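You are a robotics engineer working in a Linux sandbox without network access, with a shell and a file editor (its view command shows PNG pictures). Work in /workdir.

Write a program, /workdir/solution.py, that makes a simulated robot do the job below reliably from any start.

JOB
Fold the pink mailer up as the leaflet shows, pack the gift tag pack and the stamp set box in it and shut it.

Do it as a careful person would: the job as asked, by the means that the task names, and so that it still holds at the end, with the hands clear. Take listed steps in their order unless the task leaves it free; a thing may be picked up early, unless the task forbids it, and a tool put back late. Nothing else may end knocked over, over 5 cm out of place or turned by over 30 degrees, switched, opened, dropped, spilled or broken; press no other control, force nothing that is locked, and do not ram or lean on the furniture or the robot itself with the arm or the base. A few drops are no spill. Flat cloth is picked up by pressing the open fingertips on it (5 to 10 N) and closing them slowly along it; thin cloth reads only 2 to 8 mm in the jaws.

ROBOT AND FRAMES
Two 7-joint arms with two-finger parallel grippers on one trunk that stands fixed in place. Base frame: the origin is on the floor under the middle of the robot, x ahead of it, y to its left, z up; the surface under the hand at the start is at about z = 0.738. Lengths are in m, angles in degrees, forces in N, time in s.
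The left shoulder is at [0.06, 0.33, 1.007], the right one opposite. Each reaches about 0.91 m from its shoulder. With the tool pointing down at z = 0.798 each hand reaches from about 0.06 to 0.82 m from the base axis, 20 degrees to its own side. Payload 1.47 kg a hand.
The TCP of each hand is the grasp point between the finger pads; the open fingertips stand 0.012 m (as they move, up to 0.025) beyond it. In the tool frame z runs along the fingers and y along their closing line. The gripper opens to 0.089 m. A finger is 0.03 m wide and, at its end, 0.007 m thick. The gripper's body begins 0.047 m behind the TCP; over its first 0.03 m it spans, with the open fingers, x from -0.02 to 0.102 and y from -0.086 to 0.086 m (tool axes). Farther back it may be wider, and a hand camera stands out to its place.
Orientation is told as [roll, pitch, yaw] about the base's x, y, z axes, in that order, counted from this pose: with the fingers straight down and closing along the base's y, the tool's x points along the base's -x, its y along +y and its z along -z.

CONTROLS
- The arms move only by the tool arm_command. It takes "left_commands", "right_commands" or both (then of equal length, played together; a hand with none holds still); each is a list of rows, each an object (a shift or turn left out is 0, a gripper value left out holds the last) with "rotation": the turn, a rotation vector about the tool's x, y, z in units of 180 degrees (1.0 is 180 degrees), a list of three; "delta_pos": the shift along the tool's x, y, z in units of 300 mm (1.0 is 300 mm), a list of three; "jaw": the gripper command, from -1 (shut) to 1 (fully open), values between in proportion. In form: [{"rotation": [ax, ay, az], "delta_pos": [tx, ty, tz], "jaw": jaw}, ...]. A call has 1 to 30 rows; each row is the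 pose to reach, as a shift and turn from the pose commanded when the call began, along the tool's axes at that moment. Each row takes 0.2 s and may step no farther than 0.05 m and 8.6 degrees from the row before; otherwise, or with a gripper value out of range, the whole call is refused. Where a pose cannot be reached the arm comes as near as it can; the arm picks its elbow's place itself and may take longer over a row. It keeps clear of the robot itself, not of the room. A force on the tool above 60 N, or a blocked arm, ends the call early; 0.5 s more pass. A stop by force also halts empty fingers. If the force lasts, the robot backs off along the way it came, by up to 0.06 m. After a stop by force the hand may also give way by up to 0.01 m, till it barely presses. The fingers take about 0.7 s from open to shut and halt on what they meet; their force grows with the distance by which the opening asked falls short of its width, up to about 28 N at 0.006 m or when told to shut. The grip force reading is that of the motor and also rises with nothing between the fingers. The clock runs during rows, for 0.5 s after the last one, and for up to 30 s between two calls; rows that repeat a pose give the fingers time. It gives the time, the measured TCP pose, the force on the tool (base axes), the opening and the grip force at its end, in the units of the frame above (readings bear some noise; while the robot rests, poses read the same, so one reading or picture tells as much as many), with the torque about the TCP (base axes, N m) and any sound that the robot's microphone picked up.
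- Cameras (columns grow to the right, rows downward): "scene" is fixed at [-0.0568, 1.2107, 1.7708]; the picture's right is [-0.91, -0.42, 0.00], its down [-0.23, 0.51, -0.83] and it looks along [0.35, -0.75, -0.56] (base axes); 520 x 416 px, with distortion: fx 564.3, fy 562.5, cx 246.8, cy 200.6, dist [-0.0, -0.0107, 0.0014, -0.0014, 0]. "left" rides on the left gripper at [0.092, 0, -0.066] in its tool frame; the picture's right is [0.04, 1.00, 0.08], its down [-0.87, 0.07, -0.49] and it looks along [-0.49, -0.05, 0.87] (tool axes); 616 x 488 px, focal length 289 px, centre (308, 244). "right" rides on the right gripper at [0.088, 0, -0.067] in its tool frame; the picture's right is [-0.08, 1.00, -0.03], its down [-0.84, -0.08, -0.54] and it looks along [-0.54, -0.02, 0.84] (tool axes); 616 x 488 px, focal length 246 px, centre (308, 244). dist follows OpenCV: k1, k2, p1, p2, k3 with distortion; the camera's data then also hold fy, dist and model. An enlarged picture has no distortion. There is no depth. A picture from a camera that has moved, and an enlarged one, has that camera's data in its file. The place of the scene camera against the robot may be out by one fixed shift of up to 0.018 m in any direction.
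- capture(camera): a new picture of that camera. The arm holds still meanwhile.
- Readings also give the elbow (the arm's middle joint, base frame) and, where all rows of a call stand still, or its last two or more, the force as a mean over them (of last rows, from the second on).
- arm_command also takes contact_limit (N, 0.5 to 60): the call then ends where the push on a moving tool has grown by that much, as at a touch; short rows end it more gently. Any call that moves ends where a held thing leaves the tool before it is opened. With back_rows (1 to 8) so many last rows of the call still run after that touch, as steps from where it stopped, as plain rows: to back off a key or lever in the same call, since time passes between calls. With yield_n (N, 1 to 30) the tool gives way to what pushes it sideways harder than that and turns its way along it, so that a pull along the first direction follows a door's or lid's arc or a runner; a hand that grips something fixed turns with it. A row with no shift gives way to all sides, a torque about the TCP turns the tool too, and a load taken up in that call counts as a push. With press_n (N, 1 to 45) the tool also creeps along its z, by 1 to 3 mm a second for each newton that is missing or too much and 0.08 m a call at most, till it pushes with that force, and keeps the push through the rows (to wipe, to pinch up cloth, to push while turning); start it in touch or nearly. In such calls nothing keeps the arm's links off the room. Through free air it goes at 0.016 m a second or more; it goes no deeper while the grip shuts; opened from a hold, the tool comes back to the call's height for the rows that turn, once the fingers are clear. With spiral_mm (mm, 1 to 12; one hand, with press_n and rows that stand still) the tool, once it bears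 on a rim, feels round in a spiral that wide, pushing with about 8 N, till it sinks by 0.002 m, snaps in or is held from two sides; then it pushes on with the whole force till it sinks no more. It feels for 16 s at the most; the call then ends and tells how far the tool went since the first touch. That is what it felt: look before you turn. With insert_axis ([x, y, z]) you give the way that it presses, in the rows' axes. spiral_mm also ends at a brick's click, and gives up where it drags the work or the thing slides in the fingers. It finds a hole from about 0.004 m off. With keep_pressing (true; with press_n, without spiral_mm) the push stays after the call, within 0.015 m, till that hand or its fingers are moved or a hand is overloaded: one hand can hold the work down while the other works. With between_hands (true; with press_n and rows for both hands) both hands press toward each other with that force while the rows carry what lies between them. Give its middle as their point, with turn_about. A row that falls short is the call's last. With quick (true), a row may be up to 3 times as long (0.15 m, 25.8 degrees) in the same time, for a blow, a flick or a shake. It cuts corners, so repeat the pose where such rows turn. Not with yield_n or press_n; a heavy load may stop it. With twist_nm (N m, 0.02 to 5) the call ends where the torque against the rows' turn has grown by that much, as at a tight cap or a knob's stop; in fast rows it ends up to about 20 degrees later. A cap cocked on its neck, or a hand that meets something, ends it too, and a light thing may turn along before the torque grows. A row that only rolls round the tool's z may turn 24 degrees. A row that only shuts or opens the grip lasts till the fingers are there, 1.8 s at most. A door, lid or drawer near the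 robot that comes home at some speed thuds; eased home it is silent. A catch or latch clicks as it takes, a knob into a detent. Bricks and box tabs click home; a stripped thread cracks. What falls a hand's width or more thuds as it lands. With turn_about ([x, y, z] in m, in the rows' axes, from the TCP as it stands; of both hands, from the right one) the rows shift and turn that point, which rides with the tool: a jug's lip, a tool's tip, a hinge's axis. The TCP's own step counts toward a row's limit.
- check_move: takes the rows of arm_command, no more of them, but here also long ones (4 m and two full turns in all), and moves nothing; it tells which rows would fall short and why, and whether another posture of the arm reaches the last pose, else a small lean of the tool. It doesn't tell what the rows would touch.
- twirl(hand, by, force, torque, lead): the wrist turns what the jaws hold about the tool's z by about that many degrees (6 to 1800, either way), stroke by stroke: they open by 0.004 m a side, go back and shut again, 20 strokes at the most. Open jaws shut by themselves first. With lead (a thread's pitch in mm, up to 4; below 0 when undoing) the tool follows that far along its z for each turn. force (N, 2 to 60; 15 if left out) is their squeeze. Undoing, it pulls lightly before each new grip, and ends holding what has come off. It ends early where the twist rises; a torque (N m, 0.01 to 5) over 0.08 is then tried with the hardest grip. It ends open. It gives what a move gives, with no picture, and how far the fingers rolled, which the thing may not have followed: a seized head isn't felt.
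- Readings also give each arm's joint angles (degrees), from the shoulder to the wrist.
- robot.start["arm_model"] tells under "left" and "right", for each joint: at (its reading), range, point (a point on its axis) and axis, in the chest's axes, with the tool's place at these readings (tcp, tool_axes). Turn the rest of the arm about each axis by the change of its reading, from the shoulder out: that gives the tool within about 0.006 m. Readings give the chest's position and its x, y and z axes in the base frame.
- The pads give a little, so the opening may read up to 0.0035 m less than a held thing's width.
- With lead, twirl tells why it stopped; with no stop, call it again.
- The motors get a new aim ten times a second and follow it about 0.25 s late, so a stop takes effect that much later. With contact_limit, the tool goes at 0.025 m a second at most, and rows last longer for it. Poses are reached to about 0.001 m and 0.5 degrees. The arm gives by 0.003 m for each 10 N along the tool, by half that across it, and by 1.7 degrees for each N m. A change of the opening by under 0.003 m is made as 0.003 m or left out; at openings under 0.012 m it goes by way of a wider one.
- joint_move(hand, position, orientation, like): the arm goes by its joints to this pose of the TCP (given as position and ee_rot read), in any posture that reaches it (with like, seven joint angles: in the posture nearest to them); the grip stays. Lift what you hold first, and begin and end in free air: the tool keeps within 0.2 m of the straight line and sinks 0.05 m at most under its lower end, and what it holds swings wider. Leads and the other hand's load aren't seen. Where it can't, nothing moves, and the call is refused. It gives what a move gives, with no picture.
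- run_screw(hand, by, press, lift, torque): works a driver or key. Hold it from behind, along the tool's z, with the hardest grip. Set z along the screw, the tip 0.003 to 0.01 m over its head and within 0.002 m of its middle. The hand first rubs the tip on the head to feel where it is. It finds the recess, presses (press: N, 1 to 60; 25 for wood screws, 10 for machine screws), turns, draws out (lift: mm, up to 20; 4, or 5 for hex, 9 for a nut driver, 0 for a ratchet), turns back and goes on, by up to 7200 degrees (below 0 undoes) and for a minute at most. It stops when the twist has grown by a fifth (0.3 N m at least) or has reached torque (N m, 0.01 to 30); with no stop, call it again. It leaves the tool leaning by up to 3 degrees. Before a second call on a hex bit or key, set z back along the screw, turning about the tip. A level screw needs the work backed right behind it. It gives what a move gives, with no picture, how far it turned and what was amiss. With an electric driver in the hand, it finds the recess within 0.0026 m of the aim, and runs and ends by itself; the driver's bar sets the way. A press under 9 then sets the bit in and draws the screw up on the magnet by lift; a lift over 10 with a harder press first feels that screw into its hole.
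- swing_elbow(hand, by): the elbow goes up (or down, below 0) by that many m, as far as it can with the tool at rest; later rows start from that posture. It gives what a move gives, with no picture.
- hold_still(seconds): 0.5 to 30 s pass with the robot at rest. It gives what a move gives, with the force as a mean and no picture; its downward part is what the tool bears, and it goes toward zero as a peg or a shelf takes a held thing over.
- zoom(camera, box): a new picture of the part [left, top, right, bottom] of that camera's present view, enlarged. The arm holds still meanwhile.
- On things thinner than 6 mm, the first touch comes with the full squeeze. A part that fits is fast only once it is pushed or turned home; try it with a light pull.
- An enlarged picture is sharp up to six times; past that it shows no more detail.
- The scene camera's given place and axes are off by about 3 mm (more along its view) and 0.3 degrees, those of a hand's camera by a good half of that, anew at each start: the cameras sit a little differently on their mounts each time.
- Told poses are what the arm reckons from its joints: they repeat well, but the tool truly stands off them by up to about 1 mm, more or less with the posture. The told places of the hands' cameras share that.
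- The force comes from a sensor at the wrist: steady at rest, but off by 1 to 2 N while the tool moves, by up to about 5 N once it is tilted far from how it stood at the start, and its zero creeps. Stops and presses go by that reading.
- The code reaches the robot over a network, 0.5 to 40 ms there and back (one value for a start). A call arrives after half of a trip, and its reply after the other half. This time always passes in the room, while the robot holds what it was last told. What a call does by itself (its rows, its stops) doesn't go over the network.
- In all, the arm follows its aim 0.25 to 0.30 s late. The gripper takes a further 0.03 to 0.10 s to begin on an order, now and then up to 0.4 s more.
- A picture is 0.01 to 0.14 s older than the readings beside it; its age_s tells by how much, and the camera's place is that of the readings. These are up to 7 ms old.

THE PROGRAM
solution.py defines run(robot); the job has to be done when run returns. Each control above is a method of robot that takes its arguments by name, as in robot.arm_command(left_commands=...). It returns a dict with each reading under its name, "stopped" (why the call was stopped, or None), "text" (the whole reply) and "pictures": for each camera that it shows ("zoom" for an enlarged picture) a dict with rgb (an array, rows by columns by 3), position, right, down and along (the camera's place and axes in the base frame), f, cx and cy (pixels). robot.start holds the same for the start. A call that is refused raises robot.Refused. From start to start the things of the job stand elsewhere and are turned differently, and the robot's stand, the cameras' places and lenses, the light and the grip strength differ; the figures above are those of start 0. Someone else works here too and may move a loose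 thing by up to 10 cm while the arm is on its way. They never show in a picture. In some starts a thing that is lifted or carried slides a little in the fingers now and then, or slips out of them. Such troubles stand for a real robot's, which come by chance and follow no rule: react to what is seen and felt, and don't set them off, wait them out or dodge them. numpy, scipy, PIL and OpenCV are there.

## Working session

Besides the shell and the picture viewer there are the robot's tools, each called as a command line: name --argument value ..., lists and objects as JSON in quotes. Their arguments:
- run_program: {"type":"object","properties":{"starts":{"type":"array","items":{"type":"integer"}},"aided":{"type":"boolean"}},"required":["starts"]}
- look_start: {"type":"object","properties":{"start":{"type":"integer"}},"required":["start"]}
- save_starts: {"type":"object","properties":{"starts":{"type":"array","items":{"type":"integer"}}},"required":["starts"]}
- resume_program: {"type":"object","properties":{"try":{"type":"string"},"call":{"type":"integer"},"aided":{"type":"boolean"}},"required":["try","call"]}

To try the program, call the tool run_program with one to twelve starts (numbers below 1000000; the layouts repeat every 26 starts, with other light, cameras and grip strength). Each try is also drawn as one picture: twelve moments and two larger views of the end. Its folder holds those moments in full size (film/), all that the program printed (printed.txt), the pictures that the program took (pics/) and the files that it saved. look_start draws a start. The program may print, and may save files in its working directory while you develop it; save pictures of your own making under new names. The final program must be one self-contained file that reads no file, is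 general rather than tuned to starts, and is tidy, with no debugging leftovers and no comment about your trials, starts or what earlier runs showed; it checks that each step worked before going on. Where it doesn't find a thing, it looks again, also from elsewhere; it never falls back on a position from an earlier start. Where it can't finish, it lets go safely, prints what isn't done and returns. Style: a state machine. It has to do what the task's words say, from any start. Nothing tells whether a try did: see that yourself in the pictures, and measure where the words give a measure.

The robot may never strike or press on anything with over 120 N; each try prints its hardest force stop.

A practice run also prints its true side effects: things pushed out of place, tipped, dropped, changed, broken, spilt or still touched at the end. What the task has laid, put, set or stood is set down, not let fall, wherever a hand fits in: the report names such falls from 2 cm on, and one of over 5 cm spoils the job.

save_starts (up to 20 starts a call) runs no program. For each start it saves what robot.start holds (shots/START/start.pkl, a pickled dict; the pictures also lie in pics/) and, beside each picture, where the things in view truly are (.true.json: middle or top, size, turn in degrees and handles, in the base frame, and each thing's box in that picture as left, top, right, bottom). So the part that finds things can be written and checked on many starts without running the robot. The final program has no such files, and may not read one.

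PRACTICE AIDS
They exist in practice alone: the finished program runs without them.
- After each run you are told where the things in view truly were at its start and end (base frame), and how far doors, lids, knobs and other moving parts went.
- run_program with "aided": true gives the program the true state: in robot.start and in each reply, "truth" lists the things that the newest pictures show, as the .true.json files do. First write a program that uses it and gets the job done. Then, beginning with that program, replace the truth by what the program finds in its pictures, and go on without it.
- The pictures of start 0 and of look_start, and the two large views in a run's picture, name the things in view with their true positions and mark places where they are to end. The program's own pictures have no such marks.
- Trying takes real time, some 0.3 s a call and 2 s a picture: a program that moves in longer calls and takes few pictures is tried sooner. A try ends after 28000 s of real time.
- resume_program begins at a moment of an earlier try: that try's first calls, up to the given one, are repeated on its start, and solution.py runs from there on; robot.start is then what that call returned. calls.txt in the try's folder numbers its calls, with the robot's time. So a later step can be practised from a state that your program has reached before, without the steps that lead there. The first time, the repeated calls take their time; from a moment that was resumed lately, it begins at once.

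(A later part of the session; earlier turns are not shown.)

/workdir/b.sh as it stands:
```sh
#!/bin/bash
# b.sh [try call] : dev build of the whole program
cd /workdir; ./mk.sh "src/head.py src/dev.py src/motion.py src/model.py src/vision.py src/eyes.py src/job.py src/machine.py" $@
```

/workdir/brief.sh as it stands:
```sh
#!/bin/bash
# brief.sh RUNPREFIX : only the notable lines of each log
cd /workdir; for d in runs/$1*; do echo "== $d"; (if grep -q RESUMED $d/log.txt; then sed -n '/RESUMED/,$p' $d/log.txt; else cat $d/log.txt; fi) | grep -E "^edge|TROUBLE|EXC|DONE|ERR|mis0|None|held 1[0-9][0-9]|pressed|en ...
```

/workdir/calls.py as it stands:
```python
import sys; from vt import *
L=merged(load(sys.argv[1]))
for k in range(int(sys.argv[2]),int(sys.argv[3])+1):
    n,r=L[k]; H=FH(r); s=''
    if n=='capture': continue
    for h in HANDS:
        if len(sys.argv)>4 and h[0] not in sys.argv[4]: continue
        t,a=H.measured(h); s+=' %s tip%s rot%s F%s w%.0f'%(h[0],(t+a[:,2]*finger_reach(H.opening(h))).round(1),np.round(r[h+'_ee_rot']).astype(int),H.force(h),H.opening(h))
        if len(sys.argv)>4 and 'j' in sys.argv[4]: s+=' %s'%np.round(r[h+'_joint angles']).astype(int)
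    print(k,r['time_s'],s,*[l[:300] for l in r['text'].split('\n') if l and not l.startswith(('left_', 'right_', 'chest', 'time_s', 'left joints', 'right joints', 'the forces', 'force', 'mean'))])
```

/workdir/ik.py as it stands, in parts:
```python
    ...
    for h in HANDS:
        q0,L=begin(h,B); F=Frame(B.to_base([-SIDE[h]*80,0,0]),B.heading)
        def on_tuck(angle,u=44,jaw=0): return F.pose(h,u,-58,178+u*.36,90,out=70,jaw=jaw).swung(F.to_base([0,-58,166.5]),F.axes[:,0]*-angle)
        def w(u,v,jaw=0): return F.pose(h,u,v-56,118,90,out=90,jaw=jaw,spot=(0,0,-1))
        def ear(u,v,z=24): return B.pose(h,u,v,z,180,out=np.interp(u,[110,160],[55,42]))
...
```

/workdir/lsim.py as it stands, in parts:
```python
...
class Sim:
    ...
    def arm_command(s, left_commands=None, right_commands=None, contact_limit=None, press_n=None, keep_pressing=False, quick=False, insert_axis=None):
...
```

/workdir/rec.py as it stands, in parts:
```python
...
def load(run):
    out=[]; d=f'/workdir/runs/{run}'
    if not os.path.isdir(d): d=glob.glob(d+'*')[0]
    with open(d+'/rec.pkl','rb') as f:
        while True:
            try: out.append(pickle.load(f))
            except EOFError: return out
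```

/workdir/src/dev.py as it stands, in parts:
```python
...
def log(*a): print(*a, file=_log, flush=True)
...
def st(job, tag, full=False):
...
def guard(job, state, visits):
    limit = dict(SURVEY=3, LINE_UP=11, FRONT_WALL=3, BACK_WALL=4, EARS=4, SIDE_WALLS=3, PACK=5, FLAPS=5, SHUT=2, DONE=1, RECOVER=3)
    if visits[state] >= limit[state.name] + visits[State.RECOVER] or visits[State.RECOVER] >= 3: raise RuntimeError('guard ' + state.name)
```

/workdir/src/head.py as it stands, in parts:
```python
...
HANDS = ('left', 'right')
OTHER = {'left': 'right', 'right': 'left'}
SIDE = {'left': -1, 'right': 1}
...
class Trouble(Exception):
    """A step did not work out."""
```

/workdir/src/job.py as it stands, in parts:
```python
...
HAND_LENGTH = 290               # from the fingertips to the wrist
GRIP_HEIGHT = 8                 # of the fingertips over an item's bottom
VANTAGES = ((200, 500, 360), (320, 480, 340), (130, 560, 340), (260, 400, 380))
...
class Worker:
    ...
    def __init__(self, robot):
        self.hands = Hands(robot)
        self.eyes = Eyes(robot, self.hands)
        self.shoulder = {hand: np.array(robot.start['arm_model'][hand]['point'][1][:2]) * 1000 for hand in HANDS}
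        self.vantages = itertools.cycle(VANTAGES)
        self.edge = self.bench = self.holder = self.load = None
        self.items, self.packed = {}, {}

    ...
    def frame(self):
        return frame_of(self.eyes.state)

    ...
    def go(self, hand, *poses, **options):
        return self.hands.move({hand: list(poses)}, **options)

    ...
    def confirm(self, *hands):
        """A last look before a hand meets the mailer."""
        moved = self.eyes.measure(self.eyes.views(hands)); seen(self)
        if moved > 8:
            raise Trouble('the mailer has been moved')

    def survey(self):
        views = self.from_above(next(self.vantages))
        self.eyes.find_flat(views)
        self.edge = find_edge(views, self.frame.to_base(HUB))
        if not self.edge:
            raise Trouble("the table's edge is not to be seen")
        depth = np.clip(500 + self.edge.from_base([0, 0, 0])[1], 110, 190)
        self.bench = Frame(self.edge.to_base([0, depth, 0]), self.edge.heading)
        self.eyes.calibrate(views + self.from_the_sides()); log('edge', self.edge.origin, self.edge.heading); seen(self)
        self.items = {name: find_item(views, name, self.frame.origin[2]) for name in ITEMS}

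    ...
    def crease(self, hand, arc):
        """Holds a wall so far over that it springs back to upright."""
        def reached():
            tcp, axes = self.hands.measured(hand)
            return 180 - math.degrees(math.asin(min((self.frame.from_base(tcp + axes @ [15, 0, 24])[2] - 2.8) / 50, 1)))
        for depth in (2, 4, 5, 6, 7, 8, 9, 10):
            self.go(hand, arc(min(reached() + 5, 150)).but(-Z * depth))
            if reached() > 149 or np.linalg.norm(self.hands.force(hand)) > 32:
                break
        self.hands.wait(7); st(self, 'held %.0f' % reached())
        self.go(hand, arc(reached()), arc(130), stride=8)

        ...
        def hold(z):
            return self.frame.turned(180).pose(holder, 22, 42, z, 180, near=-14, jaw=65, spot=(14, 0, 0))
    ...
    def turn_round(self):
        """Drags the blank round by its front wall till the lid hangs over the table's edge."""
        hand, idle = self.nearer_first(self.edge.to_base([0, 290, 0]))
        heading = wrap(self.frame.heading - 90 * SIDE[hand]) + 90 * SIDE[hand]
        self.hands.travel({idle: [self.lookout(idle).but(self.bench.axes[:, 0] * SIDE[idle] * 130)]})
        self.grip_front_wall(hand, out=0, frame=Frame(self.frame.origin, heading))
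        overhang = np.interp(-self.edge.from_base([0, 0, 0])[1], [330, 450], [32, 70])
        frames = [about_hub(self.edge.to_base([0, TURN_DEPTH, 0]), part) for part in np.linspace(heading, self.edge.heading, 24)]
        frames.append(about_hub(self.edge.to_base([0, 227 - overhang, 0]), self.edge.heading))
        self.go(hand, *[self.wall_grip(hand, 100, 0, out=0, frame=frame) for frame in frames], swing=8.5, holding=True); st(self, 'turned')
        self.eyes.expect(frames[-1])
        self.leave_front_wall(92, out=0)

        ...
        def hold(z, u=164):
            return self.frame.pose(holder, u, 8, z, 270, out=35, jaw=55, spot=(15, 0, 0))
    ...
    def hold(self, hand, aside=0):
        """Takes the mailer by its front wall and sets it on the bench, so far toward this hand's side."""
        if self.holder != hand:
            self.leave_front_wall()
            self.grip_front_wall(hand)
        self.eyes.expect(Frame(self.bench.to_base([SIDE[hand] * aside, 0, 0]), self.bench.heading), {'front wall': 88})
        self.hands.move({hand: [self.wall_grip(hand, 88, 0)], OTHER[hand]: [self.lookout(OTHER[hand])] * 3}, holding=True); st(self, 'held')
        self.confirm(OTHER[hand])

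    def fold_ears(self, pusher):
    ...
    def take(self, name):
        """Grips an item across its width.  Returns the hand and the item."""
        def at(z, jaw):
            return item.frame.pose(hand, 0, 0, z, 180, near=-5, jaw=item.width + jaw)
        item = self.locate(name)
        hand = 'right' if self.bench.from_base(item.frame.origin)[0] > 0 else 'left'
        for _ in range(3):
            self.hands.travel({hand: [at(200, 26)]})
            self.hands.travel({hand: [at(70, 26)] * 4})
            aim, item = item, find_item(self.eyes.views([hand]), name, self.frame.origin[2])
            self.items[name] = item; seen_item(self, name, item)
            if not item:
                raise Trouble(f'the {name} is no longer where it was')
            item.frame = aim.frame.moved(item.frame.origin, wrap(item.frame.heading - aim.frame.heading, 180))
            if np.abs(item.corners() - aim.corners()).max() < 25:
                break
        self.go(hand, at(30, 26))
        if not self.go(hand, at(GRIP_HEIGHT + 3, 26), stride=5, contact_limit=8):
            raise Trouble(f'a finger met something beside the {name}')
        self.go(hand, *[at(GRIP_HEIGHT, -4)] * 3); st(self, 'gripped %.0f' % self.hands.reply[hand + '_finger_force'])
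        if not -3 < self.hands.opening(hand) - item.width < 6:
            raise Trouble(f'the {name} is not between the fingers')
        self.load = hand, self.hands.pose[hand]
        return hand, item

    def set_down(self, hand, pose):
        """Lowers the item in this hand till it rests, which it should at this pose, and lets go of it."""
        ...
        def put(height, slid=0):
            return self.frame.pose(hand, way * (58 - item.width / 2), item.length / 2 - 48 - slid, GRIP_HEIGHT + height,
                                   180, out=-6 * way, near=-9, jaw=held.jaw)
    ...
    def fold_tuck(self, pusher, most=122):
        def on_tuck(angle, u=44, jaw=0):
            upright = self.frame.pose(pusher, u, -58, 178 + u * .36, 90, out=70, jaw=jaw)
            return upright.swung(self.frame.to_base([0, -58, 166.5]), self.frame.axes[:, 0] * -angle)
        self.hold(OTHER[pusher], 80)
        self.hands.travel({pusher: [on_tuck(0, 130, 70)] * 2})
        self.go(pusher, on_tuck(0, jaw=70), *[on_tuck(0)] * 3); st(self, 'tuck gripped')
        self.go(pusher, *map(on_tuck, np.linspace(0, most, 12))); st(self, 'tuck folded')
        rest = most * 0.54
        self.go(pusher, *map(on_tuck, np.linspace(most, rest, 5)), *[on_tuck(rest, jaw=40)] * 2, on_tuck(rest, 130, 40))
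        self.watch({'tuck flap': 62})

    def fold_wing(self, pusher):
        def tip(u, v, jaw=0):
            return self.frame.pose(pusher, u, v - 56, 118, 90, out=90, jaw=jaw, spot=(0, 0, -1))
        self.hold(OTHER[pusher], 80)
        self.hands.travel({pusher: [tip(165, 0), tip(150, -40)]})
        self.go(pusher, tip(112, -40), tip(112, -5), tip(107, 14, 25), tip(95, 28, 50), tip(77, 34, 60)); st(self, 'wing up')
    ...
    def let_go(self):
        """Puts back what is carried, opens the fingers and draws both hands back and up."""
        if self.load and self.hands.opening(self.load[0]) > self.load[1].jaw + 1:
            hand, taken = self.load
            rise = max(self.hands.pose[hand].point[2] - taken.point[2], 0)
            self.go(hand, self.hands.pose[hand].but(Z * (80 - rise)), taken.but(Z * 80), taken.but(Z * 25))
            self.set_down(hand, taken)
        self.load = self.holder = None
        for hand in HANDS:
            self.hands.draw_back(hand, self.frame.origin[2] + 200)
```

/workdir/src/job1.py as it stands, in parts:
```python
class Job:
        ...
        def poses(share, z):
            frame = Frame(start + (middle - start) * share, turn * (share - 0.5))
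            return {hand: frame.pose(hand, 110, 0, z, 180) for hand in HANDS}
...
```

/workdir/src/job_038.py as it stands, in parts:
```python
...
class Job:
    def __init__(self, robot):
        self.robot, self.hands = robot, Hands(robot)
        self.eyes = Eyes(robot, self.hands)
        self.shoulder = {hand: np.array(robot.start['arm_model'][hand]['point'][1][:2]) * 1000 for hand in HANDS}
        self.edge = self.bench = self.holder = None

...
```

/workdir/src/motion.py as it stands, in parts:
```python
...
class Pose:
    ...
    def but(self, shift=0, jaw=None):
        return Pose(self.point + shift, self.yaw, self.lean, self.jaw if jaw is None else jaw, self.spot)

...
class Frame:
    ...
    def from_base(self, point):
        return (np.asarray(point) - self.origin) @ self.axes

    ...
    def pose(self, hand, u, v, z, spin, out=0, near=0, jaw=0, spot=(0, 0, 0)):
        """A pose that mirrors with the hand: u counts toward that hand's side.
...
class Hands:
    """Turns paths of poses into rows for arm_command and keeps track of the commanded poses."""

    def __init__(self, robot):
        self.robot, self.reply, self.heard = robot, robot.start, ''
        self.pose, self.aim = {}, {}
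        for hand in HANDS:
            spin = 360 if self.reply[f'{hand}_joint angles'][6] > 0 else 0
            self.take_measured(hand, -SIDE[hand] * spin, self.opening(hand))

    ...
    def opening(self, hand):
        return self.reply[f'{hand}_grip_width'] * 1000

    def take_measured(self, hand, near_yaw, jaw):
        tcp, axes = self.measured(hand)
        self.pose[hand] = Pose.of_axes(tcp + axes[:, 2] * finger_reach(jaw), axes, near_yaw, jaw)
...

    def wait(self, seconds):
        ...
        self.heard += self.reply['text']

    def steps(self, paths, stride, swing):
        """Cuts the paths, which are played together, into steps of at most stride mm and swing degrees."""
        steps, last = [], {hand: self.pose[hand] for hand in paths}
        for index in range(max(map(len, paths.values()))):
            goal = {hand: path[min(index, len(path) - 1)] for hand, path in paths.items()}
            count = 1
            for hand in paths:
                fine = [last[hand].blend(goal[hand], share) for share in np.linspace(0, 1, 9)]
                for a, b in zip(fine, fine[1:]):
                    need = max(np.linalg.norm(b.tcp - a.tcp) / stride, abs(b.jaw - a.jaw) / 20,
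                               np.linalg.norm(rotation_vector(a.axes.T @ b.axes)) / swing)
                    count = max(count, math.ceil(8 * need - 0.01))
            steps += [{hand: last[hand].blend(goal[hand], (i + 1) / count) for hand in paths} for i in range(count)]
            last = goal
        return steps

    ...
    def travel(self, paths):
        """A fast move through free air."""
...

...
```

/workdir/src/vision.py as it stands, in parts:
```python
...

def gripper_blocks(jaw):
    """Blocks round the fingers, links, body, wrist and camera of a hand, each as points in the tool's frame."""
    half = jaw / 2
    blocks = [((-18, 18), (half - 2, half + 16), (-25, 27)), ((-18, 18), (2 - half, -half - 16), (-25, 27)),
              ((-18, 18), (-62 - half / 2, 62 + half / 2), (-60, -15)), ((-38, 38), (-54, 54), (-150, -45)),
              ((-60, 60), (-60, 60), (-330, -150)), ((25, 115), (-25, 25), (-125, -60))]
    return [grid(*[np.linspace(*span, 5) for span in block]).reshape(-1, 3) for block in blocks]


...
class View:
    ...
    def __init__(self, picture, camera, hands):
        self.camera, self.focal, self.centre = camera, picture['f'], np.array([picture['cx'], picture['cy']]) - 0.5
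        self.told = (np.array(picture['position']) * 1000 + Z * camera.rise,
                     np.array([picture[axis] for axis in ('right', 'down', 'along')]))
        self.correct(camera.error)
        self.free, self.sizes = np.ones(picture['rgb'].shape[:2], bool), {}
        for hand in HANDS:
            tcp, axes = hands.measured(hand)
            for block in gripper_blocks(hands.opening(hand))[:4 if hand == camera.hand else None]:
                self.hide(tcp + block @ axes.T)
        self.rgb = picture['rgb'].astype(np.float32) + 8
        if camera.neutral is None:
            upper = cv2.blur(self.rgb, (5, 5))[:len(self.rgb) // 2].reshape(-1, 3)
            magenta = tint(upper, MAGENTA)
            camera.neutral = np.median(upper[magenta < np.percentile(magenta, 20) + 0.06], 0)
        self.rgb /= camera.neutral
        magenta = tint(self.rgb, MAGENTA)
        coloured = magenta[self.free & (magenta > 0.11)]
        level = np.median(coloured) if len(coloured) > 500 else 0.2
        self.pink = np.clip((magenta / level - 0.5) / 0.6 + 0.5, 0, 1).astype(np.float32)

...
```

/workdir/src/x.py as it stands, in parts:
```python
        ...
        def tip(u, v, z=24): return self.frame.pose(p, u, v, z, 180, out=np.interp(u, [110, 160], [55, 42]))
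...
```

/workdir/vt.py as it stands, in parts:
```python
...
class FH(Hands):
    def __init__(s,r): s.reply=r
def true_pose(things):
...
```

View /workdir/pics/m.png

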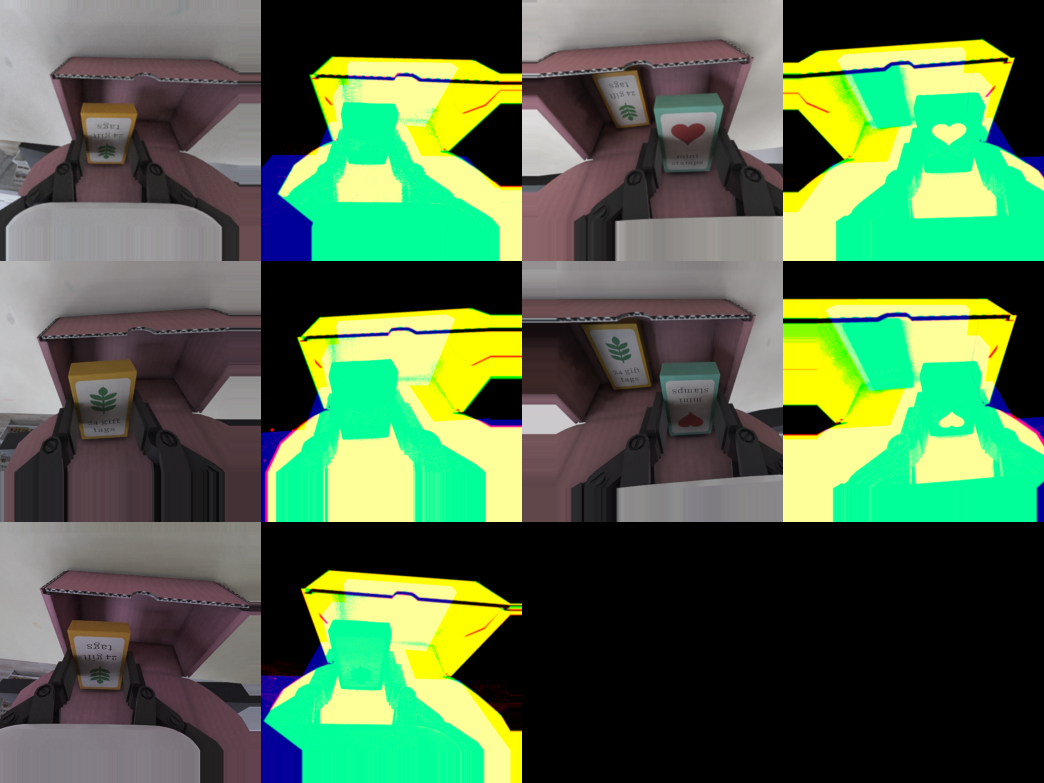

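```bash
cd /workdir && python3 - <<'EOF'
def sub(f,*pairs):
    s=open(f).read()
    for a,b in pairs:
        assert s.count(a)==1,(a,s.count(a)); s=s.replace(a,b)
    open(f,'w').write(s)
open('ed.py','w').write('''def sub(f,*pairs):
    f='/workdir/src/'+f+'.py'; s=open(f).read()
    for a,b in pairs:
        assert s.count(a)==1,(a,s.count(a)); s=s.replace(a,b)
    open(f,'w').write(s)
''')
from ed import sub
sub('motion',("        self.pose, self.aim = {}, {}\n","        self.pose, self.aim, self.load = {}, {}, {}\n"),
('''    """Turns paths of poses into rows for arm_command and keeps track of the commanded poses."""''','''    """Turns paths of poses into rows for arm_command.  load tells where a hand took up what it carries."""'''),
('''    def steps(self, paths, stride, swing):''','''    def raise_elbow(self, hand):
        """A raised elbow stays clear of the walls and of what stands on the table."""
        with contextlib.suppress(self.robot.Refused):
            self.reply = self.robot.swing_elbow(hand=hand, by=0.3)
            self.take_measured(hand, self.pose[hand].yaw, self.pose[hand].jaw)

    def steps(self, paths, stride, swing):'''))
sub('vision',('''def gripper_blocks(jaw):
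    """Blocks round the fingers, links, body, wrist and camera of a hand, each as points in the tool's frame."""''','''def gripper_blocks(jaw, loaded):
    """Blocks round the load, fingers, links, body, wrist and camera of a hand, each as points in the tool's frame."""'''),
("    blocks = [((-18, 18), (half - 2,","    blocks = [((-55, 55), (-half - 3, half + 3), (10, 38))] * loaded + [\n              ((-18, 18), (half - 2,"),
("gripper_blocks(hands.opening(hand))[:4 if","gripper_blocks(hands.opening(hand), hand in hands.load)[:-2 if"))
sub('job',('''    def survey(self):
''','''    def survey(self):
        for hand in HANDS:
            self.hands.raise_elbow(hand)
'''),
('''holding=True); st(self, 'held')
''','''holding=True)
        self.hands.raise_elbow(OTHER[hand]); st(self, 'held')
'''),
('''                break
        self.hands.wait(7)''','''                break
        if reached() < 135:
            raise Trouble('the wall did not fold over')
        self.hands.wait(7)'''),
("        self.load = hand, self.hands.pose[hand]\n","        self.hands.load[hand] = self.hands.pose[hand]\n"),
("        self.load = None\n        self.go(hand, here","        del self.hands.load[hand]\n        self.go(hand, here"),
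("self.edge = self.bench = self.holder = self.load = None","self.edge = self.bench = self.holder = None"),
("        self.confirm(OTHER[hand])\n        self.go(hand, put(72","        self.confirm(hand)\n        self.go(hand, put(72"),
('''        if self.load and self.hands.opening(self.load[0]) > self.load[1].jaw + 1:
            hand, taken = self.load
            rise = max(self.hands.pose[hand].point[2] - taken.point[2], 0)
            self.go(hand, self.hands.pose[hand].but(Z * (80 - rise)), taken.but(Z * 80), taken.but(Z * 25))
            self.set_down(hand, taken)
        self.load = self.holder = None
''','''        for hand, taken in list(self.hands.load.items()):
            if self.hands.opening(hand) > taken.jaw + 1:
                rise = max(self.hands.pose[hand].point[2] - taken.point[2], 0)
                self.go(hand, self.hands.pose[hand].but(Z * (80 - rise)), taken.but(Z * 80), taken.but(Z * 25))
                self.set_down(hand, taken)
        self.hands.load, self.holder = {}, None
'''),
('''        self.hold(OTHER[pusher], 80)
        self.hands.travel({pusher: [on_tuck''','''        self.hold(OTHER[pusher], ASIDE)
        self.hands.travel({pusher: [on_tuck'''),
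('''        def tip(u, v, jaw=0):
            return self.frame.pose(pusher, u, v - 56, 118, 90, out=90, jaw=jaw, spot=(0, 0, -1))
        self.hold(OTHER[pusher], 80)
        self.hands.travel({pusher: [tip(165, 0), tip(150, -40)]})''','''        def tip(u, v, jaw=0, z=118):
            return self.frame.pose(pusher, u, v - 56, z, 90, out=72, jaw=jaw, spot=(0, 0, -1))
        self.hold(OTHER[pusher], ASIDE)
        self.hands.travel({pusher: [tip(160, 0, z=175), tip(145, -40, z=160)]})'''),
("GRIP_HEIGHT = 8 ","ASIDE = 140                     # how far the mailer is drawn away from a hand that comes in low from the side\nGRIP_HEIGHT = 8 "))
EOF
sed -i 's/def __init__(s,r): s.reply=r/def __init__(s,r): s.reply=r; s.load={h:0 for h in HANDS if r[h+"_finger_force"]>6 and r[h+"_grip_width"]>.03}/' vt.py
sed -i 's/def w(u,v,jaw=0): return F.pose(h,u,v-56,118,90,out=90/def w(u,v,jaw=0): return F.pose(h,u,v-56,118,90,out=72/; s/-SIDE\[h\]\*80/-SIDE[h]*140/' ik.py; python3 ik.py | grep -v ear | cut -c1-120 | grep wing
cat >> src/dev.py <<'EOF'
def arms(job):
    """how far out and how low the elbows and how near to their limits the joints came"""
    for h in HANDS:
        Q = np.array([r[h + '_joint angles'] for r in REPLIES[6:]]); P = job.edge.from_base(np.array([r[h + '_elbow'] for r in REPLIES[6:]]) * 1000)
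        log('ARM', h[0], 'u%.0f z%.0f' % ((P[:, 0] * SIDE[h]).max(), P[:, 2].min()), 'j3 %.0f j4 %.0f j5 %.0f j7 %.0f' % tuple(abs(Q).max(0)[[2, 3, 4, 6]]))
REPLIES = []; JOB = []
EOF
python3 - <<'EOF'
import sys; sys.path.insert(0,'/workdir')
from ed import sub
sub('shim',("            if 'truth' in r:","            if 'left_elbow' in r: REPLIES.append({k: v for k, v in r.items() if 'elbow' in k or 'joint' in k})\n            if 'truth' in r:"),
("    finally: log(","    finally: JOB and arms(JOB[0]); log("))
sub('dev',("def guard(job, state, visits):\n","def guard(job, state, visits):\n    JOB[:] = [job]\n"))
EOF
sed -i 's/\^edge|TROUBLE/^edge|^ARM|TROUBLE/' brief.sh; ./b.sh
```

```text
1 l wing [   0   12    0  103   22   51 -148] [ 21  32  27 131  89  63  88] elb u333 z488 wr u263
1 r wing [   8  -13  -25  133   22   47 -157] [ 36  14  -5 156 113  70  93] elb u352 z538 wr u261
3 l wing [   8  -17  -31  137   22   42 -158] [ 44  13  -3 159 119  68  97] elb u388 z540 wr u260
3 r wing [   0   12    0  103   22   53 -148] [ 20  31  27 131  87  65  85] elb u315 z492 wr u263
5 l wing [   0   14    8   96   18   24 -159] [ 27  48  46 121 111  52 113] elb u492 z430 wr u276
5 r wing [  -3   -2  -22  121   20   66 -157] [  6  16  -9 147  82  87  69] elb u159 z533 wr u261
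6 l wing [   0  -23 -103  139   17   50 -158] [105 -10 -14 164  92  61  82] elb u329 z540 wr u261
6 r wing [  -5   18    7   96   19   30 -148] [ 28  48  50 122  88  59 100] elb u451 z434 wr u267
8 l wing [   5   -7  -24  127   20   60 -156] [ 18  13 -13 151  95  80  79] elb u236 z540 wr u261
8 r wing [  -2   15    4   99   20   34 -150] [ 25  43  41 124  97  57 101] elb u433 z450 wr u266
10 l wing [   3   -1  -14  121   22   57 -154] [ 13  18  -2 145  99  75  84] elb u270 z528 wr u261
10 r wing [  -9   20    1   92   21   37 -145] [ 22  45  42 121  85  62  95] elb u413 z444 wr u265
```

run_program --starts '[5,4,8]' --aided true

```text
start 5: the program ran to its end; ended at 175 s after 151 calls; force stops 0; side effects: none; picture: runs/047_start5/film.png
truly, at the start (base frame, m): pink mailer middle [0.579, -0.221, 0.74], turned -34.0 degrees; gift tag pack middle [0.467, 0.153, 0.747], turned -99.0 degrees; pink mailer inside top [0.581, -0.218, 0.742], turned -34.0 degrees; stamp set box middle [0.427, -0.426, 0.747], turned 29.0 degrees; pink mailer front wall middle [0.532, -0.291, 0.74], turned to 0.0 degrees (shut 90.0, open 0.0); pink mailer left lid wing middle [0.59, -0.027, 0.74], turned to 0.0 degrees (shut 90.0, open 0.0); pink mailer left front ear middle [0.442, -0.23, 0.74], turned to -0.0 degrees (shut 90.0, open 0.0); pink mailer left back ear middle [0.535, -0.092, 0.74], turned to 0.0 degrees (shut 90.0, open 0.0); pink mailer left inner wall middle [0.424, -0.118, 0.74], turned to 0.0 degrees (shut 90.0, open 0.0); pink mailer right front ear middle [0.623, -0.351, 0.74], turned to -0.0 degrees (shut 90.0, open 0.0); pink mailer left wall top middle [0.452, -0.136, 0.74], turned to 0.0 degrees (shut 90.0, open 0.0); plastic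 cup middle [0.331, -0.561, 0.789], turned 85.0 degrees; pink mailer left outer wall middle [0.48, -0.155, 0.74], turned to -0.0 degrees (shut 90.0, open 0.0); pen pot middle [0.53, 0.333, 0.791], turned -54.0 degrees; glue bottle middle [0.461, -0.648, 0.826], turned -65.0 degrees; pink mailer right outer wall middle [0.678, -0.288, 0.74], turned to -0.0 degrees (shut 90.0, open 0.0)
truly, at the end (base frame, m): pink mailer middle [0.547, -0.178, 0.74], turned 85.0 degrees; gift tag pack middle [0.467, 0.153, 0.747], turned -99.0 degrees; pink mailer inside top [0.543, -0.178, 0.742], turned 85.0 degrees; stamp set box middle [0.424, -0.457, 0.747], turned 29.0 degrees; pink mailer left wall top middle [0.532, -0.33, 0.74], turned to 0.0 degrees (shut 90.0, open 0.0); pink mailer right wall top middle [0.561, -0.026, 0.741], turned to -0.0 degrees (shut 90.0, open 0.0); pink mailer right front ear middle [0.619, -0.077, 0.769], turned to -16.5 degrees (shut 90.0, open 0.0); pink mailer left front ear middle [0.598, -0.291, 0.769], turned to -16.5 degrees (shut 90.0, open 0.0); pink mailer left inner wall middle [0.529, -0.363, 0.74], turned to 0.0 degrees (shut 90.0, open 0.0); pink mailer right inner wall middle [0.565, 0.007, 0.741], turned to 0.0 degrees (shut 90.0, open 0.0); pink mailer left back ear middle [0.454, -0.278, 0.74], turned to 0.2 degrees (shut 90.0, open 0.0); pink mailer left outer wall middle [0.536, -0.296, 0.74], turned to 0.1 degrees (shut 90.0, open 0.0); pink mailer right back ear middle [0.475, -0.062, 0.74], turned to 0.4 degrees (shut 90.0, open 0.0); pink mailer right outer wall middle [0.558, -0.06, 0.74], turned to 0.2 degrees (shut 90.0, open 0.0); pink mailer left lid wing middle [0.37, -0.261, 0.74], turned to 0.1 degrees (shut 90.0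, open 0.0); pink mailer right lid wing middle [0.389, -0.063, 0.74], turned to 0.2 degrees (shut 90.0, open 0.0)
truly, parts that move: pink mailer front wall turns from 90 (shut) to 0 (open) degrees: 0 at the start, 0 to 148.8 on the way, 87.8 at the end; pink mailer left lid wing turns from 90 (shut) to 0 (open) degrees: 0 at the start, 0 to 0.1 on the way, 0.1 at the end; pink mailer left front ear turns from 90 (shut) to 0 (open) degrees: -0 at the start, -35.4 to -0 on the way, -16.5 at the end; pink mailer left back ear turns from 90 (shut) to 0 (open) degrees: 0 at the start, 0 to 0.2 on the way, 0.2 at the end; pink mailer left inner wall turns from 90 (shut) to 0 (open) degrees: 0 at the start, 0 to 0 on the way, 0 at the end; pink mailer right front ear turns from 90 (shut) to 0 (open) degrees: -0 at the start, -35.4 to -0 on the way, -16.5 at the end; pink mailer left wall top turns from 90 (shut) to 0 (open) degrees: 0 at the start, 0 to 0 on the way, 0 at the end; pink mailer left outer wall turns from 90 (shut) to 0 (open) degrees: -0 at the start, -0 to 0.5 on the way, 0.1 at the end
While folding the back wall: the right hand fell short of its place
While folding the back wall: the right hand fell short of its place
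While folding the back wall: the right hand fell short of its place

start 4: the program ran to its end; ended at 327 s after 230 calls; force stops 0; side effects: swap box front is still touched; picture: runs/047_start4/film.png
truly, at the start (base frame, m): pink mailer middle [0.527, -0.131, 0.746], turned -134.0 degrees; gift tag pack middle [0.607, 0.136, 0.753], turned -5.0 degrees; pink mailer inside top [0.53, -0.133, 0.748], turned -134.0 degrees; stamp set box middle [0.472, -0.491, 0.753], turned -173.0 degrees; pink mailer front wall middle [0.466, -0.072, 0.746], turned to 0.0 degrees (shut 90.0, open 0.0); pink mailer right inner wall middle [0.398, -0.264, 0.746], turned to 0.0 degrees (shut 90.0, open 0.0); pink mailer left front ear middle [0.543, 0.005, 0.746], turned to -0.0 degrees (shut 90.0, open 0.0); water mister middle [0.36, -0.643, 0.857], turned -63.0 degrees; pink mailer right back ear middle [0.511, -0.267, 0.746], turned to 0.0 degrees (shut 90.0, open 0.0); pink mailer right wall top middle [0.421, -0.241, 0.746], turned to 0.0 degrees (shut 90.0, open 0.0); pink mailer right lid wing middle [0.579, -0.319, 0.746], turned to 0.0 degrees (shut 90.0, open 0.0); pink mailer right outer wall middle [0.444, -0.216, 0.746], turned to -0.0 degrees (shut 90.0, open 0.0); pink mailer right front ear middle [0.392, -0.151, 0.746], turned to -0.0 degrees (shut 90.0, open 0.0); pink mailer left outer wall middle [0.61, -0.045, 0.746], turned to -0.0 degrees (shut 90.0, open 0.0); pink mailer left wall top middle [0.633, -0.021, 0.746], turned to 0.0 degrees (shut 90.0, open 0.0); pink mailer left inner wall middle [0.656, 0.003, 0.746], turned to 0.0 degrees (shut 90.0, open 0.0)
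truly, at the end (base frame, m): pink mailer middle [0.476, -0.203, 0.746], turned 82.0 degrees; gift tag pack middle [0.607, 0.136, 0.753], turned -5.0 degrees; stamp set box middle [0.472, -0.491, 0.753], turned -173.0 degrees; pink mailer front wall middle [0.53, -0.21, 0.776], turned to 88.9 degrees (shut 90.0, open 0.0); pink mailer left inner wall middle [0.465, -0.283, 0.778], turned to 94.7 degrees (shut 90.0, open 0.0); pink mailer left wall top middle [0.465, -0.287, 0.808], turned to 84.6 degrees (shut 90.0, open 0.0); pink mailer left outer wall middle [0.464, -0.29, 0.777], turned to 89.6 degrees (shut 90.0, open 0.0); pink mailer back wall middle [0.423, -0.196, 0.777], turned to 90.7 degrees (shut 90.0, open 0.0); pink mailer lid middle [0.425, -0.196, 0.86], turned to 1.0 degrees (shut 90.0, open 0.0); pink mailer right front ear middle [0.518, -0.121, 0.776], turned to 85.5 degrees (shut 90.0, open 0.0); pink mailer left lid wing middle [0.412, -0.294, 0.86], turned to 1.3 degrees (shut 90.0, open 0.0); pink mailer right inner wall middle [0.489, -0.107, 0.809], turned to 59.0 degrees (shut 90.0, open 0.0); pink mailer right lid wing middle [0.439, -0.097, 0.86], turned to 1.3 degrees (shut 90.0, open 0.0); pink mailer right back ear middle [0.458, -0.113, 0.775], turned to 87.0 degrees (shut 90.0, open 0.0); pink mailer right outer wall middle [0.49, -0.096, 0.77], turned to 50.7 degrees (shut 90.0, open 0.0); pink mailer right wall top middle [0.493, -0.078, 0.797], turned to 52.7 degrees (shut 90.0, open 0.0)
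truly, parts that move: pink mailer front wall turns from 90 (shut) to 0 (open) degrees: 0 at the start, 0 to 148.7 on the way, 88.9 at the end; pink mailer right inner wall turns from 90 (shut) to 0 (open) degrees: 0 at the start, 0 to 107.3 on the way, 59 at the end; pink mailer left front ear turns from 90 (shut) to 0 (open) degrees: -0 at the start, -35.3 to 154.1 on the way, 89.5 at the end; pink mailer right back ear turns from 90 (shut) to 0 (open) degrees: 0 at the start, -27.8 to 144.7 on the way, 87 at the end; pink mailer right wall top turns from 90 (shut) to 0 (open) degrees: 0 at the start, -0.4 to 99.2 on the way, 52.7 at the end; pink mailer right lid wing turns from 90 (shut) to 0 (open) degrees: 0 at the start, 0 to 1.3 on the way, 1.3 at the end; pink mailer right outer wall turns from 90 (shut) to 0 (open) degrees: -0 at the start, -0.1 to 90.4 on the way, 50.7 at the end; pink mailer right front ear turns from 90 (shut) to 0 (open) degrees: -0 at the start, -35.3 to 151.3 on the way, 85.5 at the end
While folding the front wall: the right hand fell short of its place
While rolling the side walls: the mailer has been moved

start 8: the program ran to its end; ended at 436 s after 287 calls; force stops 0; side effects: none; picture: runs/047_start8/film.png
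truly, at the start (base frame, m): pink mailer middle [0.6, 0.195, 0.736], turned 168.0 degrees; gift tag pack middle [0.516, 0.436, 0.743], turned -143.0 degrees; pink mailer inside top [0.599, 0.192, 0.738], turned 168.0 degrees; stamp set box middle [0.684, -0.16, 0.743], turned 4.0 degrees; pink mailer right front ear middle [0.51, 0.299, 0.736], turned to -0.0 degrees (shut 90.0, open 0.0); pink mailer right inner wall middle [0.417, 0.233, 0.736], turned to 0.0 degrees (shut 90.0, open 0.0); pink mailer right wall top middle [0.45, 0.226, 0.736], turned to 0.0 degrees (shut 90.0, open 0.0); pink mailer right outer wall middle [0.483, 0.219, 0.736], turned to -0.0 degrees (shut 90.0, open 0.0); pink mailer front wall middle [0.616, 0.278, 0.736], turned to 0.0 degrees (shut 90.0, open 0.0); pink mailer right back ear middle [0.476, 0.136, 0.736], turned to 0.0 degrees (shut 90.0, open 0.0); pink mailer back wall middle [0.583, 0.113, 0.736], turned to -0.0 degrees (shut 90.0, open 0.0); pink mailer left front ear middle [0.723, 0.255, 0.736], turned to -0.0 degrees (shut 90.0, open 0.0); pink mailer right lid wing middle [0.468, 0.051, 0.736], turned to 0.0 degrees (shut 90.0, open 0.0)
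truly, at the end (base frame, m): pink mailer left wall top middle [0.507, 0.05, 0.798], turned to 80.2 degrees (shut 90.0, open 0.0); pink mailer right wall top middle [0.48, 0.218, 0.797], turned to 88.2 degrees (shut 90.0, open 0.0); pink mailer left lid wing middle [0.505, 0.059, 0.772], turned to 92.6 degrees (shut 90.0, open 0.0); pink mailer left outer wall middle [0.508, 0.047, 0.767], turned to 89.6 degrees (shut 90.0, open 0.0); pink mailer left inner wall middle [0.507, 0.054, 0.768], turned to 99.1 degrees (shut 90.0, open 0.0); pink mailer right lid wing middle [0.48, 0.209, 0.772], turned to 92.7 degrees (shut 90.0, open 0.0); pink mailer right outer wall middle [0.479, 0.222, 0.767], turned to 89.5 degrees (shut 90.0, open 0.0); pink mailer right inner wall middle [0.48, 0.214, 0.767], turned to 91.1 degrees (shut 90.0, open 0.0); pink mailer lid middle [0.493, 0.134, 0.795], turned to 91.4 degrees (shut 90.0, open 0.0); pink mailer front wall middle [0.547, 0.143, 0.766], turned to 89.2 degrees (shut 90.0, open 0.0); pink mailer back wall middle [0.441, 0.125, 0.767], turned to 91.2 degrees (shut 90.0, open 0.0); pen pot middle [0.758, -0.33, 0.787], turned -117.0 degrees
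truly, parts that move: pink mailer right front ear turns from 90 (shut) to 0 (open) degrees: -0 at the start, -25 to 154.8 on the way, 89.5 at the end; pink mailer right inner wall turns from 90 (shut) to 0 (open) degrees: 0 at the start, 0 to 103.2 on the way, 91.1 at the end; pink mailer right wall top turns from 90 (shut) to 0 (open) degrees: 0 at the start, 0 to 93.5 on the way, 88.2 at the end; pink mailer right outer wall turns from 90 (shut) to 0 (open) degrees: -0 at the start, -0 to 90.4 on the way, 89.5 at the end; pink mailer front wall turns from 90 (shut) to 0 (open) degrees: 0 at the start, 0 to 145.4 on the way, 89.2 at the end; pink mailer right back ear turns from 90 (shut) to 0 (open) degrees: 0 at the start, -23.1 to 148 on the way, 89.5 at the end; pink mailer back wall turns from 90 (shut) to 0 (open) degrees: -0 at the start, -0 to 146.4 on the way, 91.2 at the end; pink mailer left front ear turns from 90 (shut) to 0 (open) degrees: -0 at the start, -25 to 153.4 on the way, 89.5 at the end
The mailer is folded, packed and shut.
```

```bash
cd /workdir && ./brief.sh 047
```

```text
== runs/047_start4
edge [ 346.8 -129.3  747.2] -8.5|#40 held 153 L:F(-2 4 23) L:w69.6 R:F(2 -5 10) fw=149 lfe=-35 rfe=-35|#42 TROUBLE fold_front_wall>go>move: the right hand fell short of its place L:F(-3 4 24) L:w70.0 M(433 -143 746) 172 bw=0 fw=88 lbe=0 lfe=-17 low=0 lid=0 rbe=0 rfe=-17 riw=0 rlw=0 row=0 rwt=0 right hand out of reach, approached as|#62 see ERR(1 2 0) 0|#81 held 152 L:F(-6 -3 22) R:F(3 -2 12) bw=148 lbe=-28 rbe=-28|#92 see ERR(-2 -1 0) 0|#127 see ERR(-3 1 0) 0 rbe=85/82 rfe=91/87|#142 pressed 65 L:F(-1 2 0) R:F(0 -5 17) bw=88 riw=95 rwt=85|#169 pressed 66 L:F(-4 -4 16) R:F(1 1 1)|#173 see ERR(9 1 0) 0|#176 see ERR(10 2 -1) 0|#176 TROUBLE roll_side_wall>hold>confirm: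 the mailer has been moved R:F(0 0 2) M(475 -200 747) -8 t1 bw=89 fw=89 lfe=90 liw=105 lwt=70 lid=1 rbe=90 rfe=90 riw=95 rlw=1 row=90 rwt=85 left hand out of reach, approached as far as the|#193 see ERR(5 3 -2) 2|#206 pressed 64 L:F(-3 -3 13) R:F(1 2 -1) lbe=87 liw=64 low=50 lwt=56|#213 see ERR(2 2 -1) 0|#226 pressed 64 L:F(-3 -5 14) R:F(1 2 -1) lfe=87 liw=63 low=51 lwt=57|#230 see ERR(2 0 0) 1|EXC RuntimeError('guard SIDE_WALLS') ['run:1368', 'run:1325', 'guard:99']|ARM l u436 z340 j3 34 j4 141 j5 82 j7 111|ARM r u519 z261 j3 116 j4 181 j5 149 j7 158|real time 589|
== runs/047_start5
edge [ 307.5 -153.9  744.4] -5.5|#16 down -1 R:w46.5|#37 see ERR(-3 0 2) 1|#55 held 152 L:F(0 -3 11) R:F(3 0 24) fw=149 lfe=-35 rfe=-35|#75 see ERR(1 -2 2) 0|#76 TROUBLE fold_back_wall>press>move: the right hand fell short of its place R:F(-1 -2 0) M(547 -178 740) -5 bw=0 fw=88 lbe=0 llw=0 lid=0 rbe=0 rfe=-16 riw=0 rlw=0 row=0 rwt=0 tf=0 right hand out of reach, approached as far as th|#102 see ERR(1 -2 2) 0|#103 TROUBLE fold_back_wall>press>move: the right hand fell short of its place R:F(-1 -2 0) M(547 -178 740) -5 bw=0 fw=88 lbe=0 llw=0 lid=0 rbe=0 rfe=-16 riw=0 rlw=0 row=0 rwt=0 tf=0 right hand out of reach, approached as far as t|#128 see ERR(1 -2 2) 0|#129 TROUBLE fold_back_wall>press>move: the right hand fell short of its place R:F(-1 -2 0) M(547 -178 740) -5 bw=0 fw=88 lbe=0 llw=0 lid=0 rbe=0 rfe=-16 riw=0 rlw=0 row=0 rwt=0 tf=0 right hand out of reach, approached as far as t|EXC RuntimeError('guard BACK_WALL') ['run:1368', 'run:1325', 'guard:99']|ARM l u490 z422 j3 64 j4 145 j5 73 j7 125|ARM r u245 z372 j3 56 j4 155 j5 64 j7 93|real time 196|
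== runs/047_start8
edge [370.4 113.7 739.1] 9.5|#53 held 151 L:F(-1 -3 10) R:F(3 4 22) fw=145 lfe=-25 rfe=-25|#84 held 152 L:F(-1 -2 12) R:F(4 -2 25) bw=146 lbe=-23 rbe=-23|#109 see ERR(-1 3 1) -1 rbe=83/81 rfe=90/86|#130 see ERR(3 1 1) -1 lbe=85/82 lfe=90/88|#146 pressed 65 L:F(-1 -4 17) bw=88 fw=89 liw=91 lwt=89|#154 see ERR(0 3 1) 0|#157 see ERR(2 3 1) 0|#161 see ERR(-1 3 -1) -1|#173 pressed 65 L:F(-1 2 1) R:F(4 -4 16) riw=99|slid -4.7|#196 down 5 L:w47.2 R:F(-1 0 2)|slid -1.4|#214 down 3 R:w47.2|#227 see ERR(0 3 0) -1|#243 see ERR(-1 3 1) -1 llw=105/93|#247 see ERR(0 2 1) -1|#250 see ERR(2 3 1) -1|#254 see ERR(0 3 0) 0|#264 see ERR(1 3 -1) 0|#276 entered L:F(0 3 7) R:F(-2 -2 3) lid=64 tf=114|#281 pressed 60 L:F(-1 -1 6) R:F(-2 0 2) lid=91 tf=88|DONE|ARM l u489 z401 j3 154 j4 181 j5 142 j7 156|ARM r u419 z406 j3 32 j4 148 j5 133 j7 146|real time 754|
```

```bash
cd /workdir; python3 calls.py 047_start5 70 77 rj | cut -c1-330; python3 calls.py 047_start4 28 43 rj | cut -c1-260
```

```text
70 102.0  r tip[ 486.5 -321.9  940.2] rot[  0 -20  85] F[-0.9  0.5 -0.3] w0 [ 43 -12 -50 128  13  61  83]
73 104.6  r tip[ 540.4 -330.6  838.9] rot[  0 -35  85] F[-1.7  1.1  0. ] w56 [ 32  24 -52 118  57  71  44]
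76 106.0  r tip[ 540.8 -329.9  767.5] rot[  0 -35  85] F[-1.5  0.9  0.1] w56 [ 25  33 -44 118  64  67  36] right hand out of reach, approached as far as the arm can: row 3 (row 3: the arm would meet the other arm; short by 0.014 m and 0.0 degrees)
77 107.3  r tip[ 540.6 -330.1  767.7] rot[  0 -35  85] F[-1.6  0.8  0.2] w56 [ 25  32 -44 118  64  67  36]
28 38.5  r tip[ 476.7 -298.8  945. ] rot[  0 -20  81] F[0.3 0.5 0.3] w0 [ -9 -11   2 130  23  62  81]
31 42.9  r tip[ 286.4 -143.9  806.7] rot[  0  33 172] F[0.1 0.3 0.1] w0 [ 54 -28   1 174 -60  33 115]
34 44.0  r tip[ 286.4 -143.8  806.9] rot[  0  33 172] F[0.  0.2 0.2] w0 [ 54 -28   1 174 -60  33 115]
35 45.1  r tip[ 286.2 -143.7  807. ] rot[  0  33 172] F[0.1 0.3 0.1] w0 [ 54 -28   1 174 -60  33 115]
36 48.9  r tip[ 388.7 -158.9  776. ] rot[  0  26 172] F[-3.8  1.   0.4] w0 [ 34  -5  -7 159 -75  16 107]
37 49.6  r tip[ 394.3 -159.2  771.3] rot[  0  26 171] F[-4.5  0.8  4.4] w0 [ 33  -3  -7 157 -78  15 110]
38 50.4  r tip[ 397.8 -159.7  767.2] rot[  0  26 171] F[-7.3 -0.6 11.7] w0 [ 33  -1  -7 156 -81  15 113]
39 51.2  r tip[ 399.4 -159.9  765.2] rot[  0  26 171] F[-8.1 -1.9 14. ] w0 [ 33   0  -7 156 -82  15 114]
40 58.7  r tip[ 400.5 -160.1  763.7] rot[  0  26 171] F[-5.7 -1.3 10.3] w0 [ 33   0  -7 156 -82  14 114]
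41 60.0  r tip[ 389.3 -158.6  777.9] rot[  0  26 171] F[-1.2 -0.2  0.6] w0 [ 34  -5  -6 159 -74  16 106]
42 62.9  r tip[ 301.1 -216.3  841. ] rot[  0  33 172] F[-0.2  0.1  0.3] w0 [ 89 -82 -51 181 -84  87 102] right hand out of reach, approached as far as the arm can: row 10 (row 10: joint 4 at its end (1 is at the shoulder); short by 0.02 m and 0.0 degrees)
43 64.1  r tip[ 301.4 -216.7  841.2] rot[  0  33 172] F[0.  0.3 0.1] w0 [ 89 -82 -51 181 -84  87 102]
```

```bash
cd /workdir && sed -n '/^#129/,/^#206/p' runs/047_start4/log.txt | sed 's/ t0//; s/[a-z]* hand out of reach, approached as far as the arm can: row 1/OOR/' | cut -c1-200
```

```text
#129 191s held L:F(-0 -0 2)e(-0 0 0) M(484 -149 746) -8 rfe=87 OOR
#132 196s lid pushed L:F(-1 -0 1)e(0 0 0) M(484 -149 747) -9 bw=88
#133 198s lifted L:F(-1 -0 1)e(0 0 1) M(486 -144 760) -9 t8 low=8
#135 200s lowered M(486 -146 746) -9 low=1 riw=7 row=23 rwt=8
#136 202s level L:F(-2 -1 1)e(0 0 0) R:F(1 0 2)e(-1 0 2) M(486 -146 746) -9 bw=84 rbe=90 rfe=90 riw=12 row=90 rwt=76
#137 204s down R:F(-2 -0 2)e(-1 -0 -1) M(485 -147 746) -9 riw=65 rwt=95
#138 206s g L:F(2 -1 1)e(2 -0 0) R:F(-4 1 -0)e(0 -1 -0) M(485 -148 746) -8 riw=107 rwt=70
#139 207s i L:F(2 -0 0)e(1 0 -0) R:F(-3 -0 6)e(-1 1 3) M(486 -147 746) -8 bw=86 riw=100 rwt=80 heard: click, click
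#142 212s pressed 65 L:F(-1 2 0)e(-0 1 0) R:F(0 -5 17)e(0 0 0) M(487 -146 746) -8 bw=88 riw=95 rwt=85
#147 218s left R:F(-1 0 -0)e(-1 2 -0) M(489 -145 746) -7
#154 224s gripped 2.8 R:F(-0 -0 2)e(1 0 1) M(489 -146 746) -6 fw=90
#156 226s held M(476 -200 748) -8 t2 OOR
#159 231s lid pushed L:F(-2 -1 1)e(-0 -1 1) M(476 -200 748) -8 t2 bw=90
#160 233s lifted L:F(-1 -1 1)e(-0 1 -0) M(478 -203 762) -7 t9
#162 235s lowered L:F(-2 -1 1)e(-0 -0 -1) M(478 -201 748) -7 t1 liw=8 low=22 lwt=9
#163 238s level L:F(-2 -1 4)e(-0 -0 2) R:F(1 0 3)e(1 -0 1) M(477 -203 746) -7 lbe=90 lfe=90 liw=11 low=90 lwt=76
#164 240s down L:F(1 0 2)e(1 -1 1) R:F(-0 0 2)e(-0 -0 1) M(478 -202 746) -7 liw=59 lwt=99
#165 241s g L:F(4 -1 2)e(3 -0 1) L:w20.0 R:F(-3 1 2)e(-1 0 0) M(478 -200 746) -7 liw=100 lwt=72
#166 242s i L:F(1 -3 11)e(2 2 7) L:w16.8 R:F(-3 2 1)e(-0 1 1) M(479 -201 746) -8 liw=107 lwt=69
#169 247s pressed 66 L:F(-4 -4 16)e(0 0 0) R:F(1 1 1)e(1 -0 0) M(478 -202 746) -7
  #173 see ERR(9 1 0) -0
#175 253s held R:F(-0 0 2)e(-0 -0 0) M(475 -200 747) -8 t1 liw=105 lwt=70 OOR
  #176 see ERR(10 2 -1) 0
#176 253s TROUBLE roll_side_wall>hold>confirm: the mailer has been moved R:F(-0 0 2)e(-0 -0 0) M(475 -200 747) -8 t1 bw=89 fw=89 lfe=90 liw=105 lwt=70 lid=1 rbe=90 rfe=90 riw=95 rlw=1 row=90 rwt=85 OO
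#190 268s gripped 2.8 M(476 -200 746) -8
#192 270s held R:F(-1 1 2)e(1 -0 0) M(475 -200 748) -9 t2 lfe=86 liw=62 OOR
  #193 see ERR(5 3 -2) 2
#195 275s lid pushed L:F(-2 -1 1)e(0 -0 1) R:F(0 -0 4)e(1 0 0) M(475 -200 748) -9 t2 bw=90 lwt=52
#196 277s lifted L:F(-1 -1 1)e(0 1 -0) R:F(-1 1 4)e(-1 -0 1) M(476 -206 761) -7 t9 low=50
#198 280s lowered L:F(-1 -1 1)e(0 -0 -1) R:F(-0 1 2)e(-0 -0 1) M(477 -205 747) -7 t1 lbe=87
#199 282s level L:F(-4 -1 7)e(-2 2 6) R:F(5 3 1)e(4 2 1) M(480 -209 746) -8 lfe=88 liw=33 low=66 lwt=79
#200 284s down L:F(3 1 8)e(4 -0 7) L:w36.8 R:F(-2 1 3)e(-2 -0 1) M(478 -203 746) -7 lbe=89 liw=70 low=88 lwt=86
#201 286s g L:F(8 1 5)e(7 -1 5) L:w33.6 R:F(-6 -0 3)e(-5 -1 0) M(477 -200 746) -7 liw=74 lwt=90
#202 287s i L:F(8 -0 11)e(8 -1 11) L:w33.6 R:F(-6 0 3)e(-5 -1 0) M(477 -200 746) -7
#206 292s pressed 64 L:F(-3 -3 13)e(0 0 0) R:F(1 2 -1)e(0 0 1) M(477 -205 746) -7 lbe=87 liw=64 low=50 lwt=56
```

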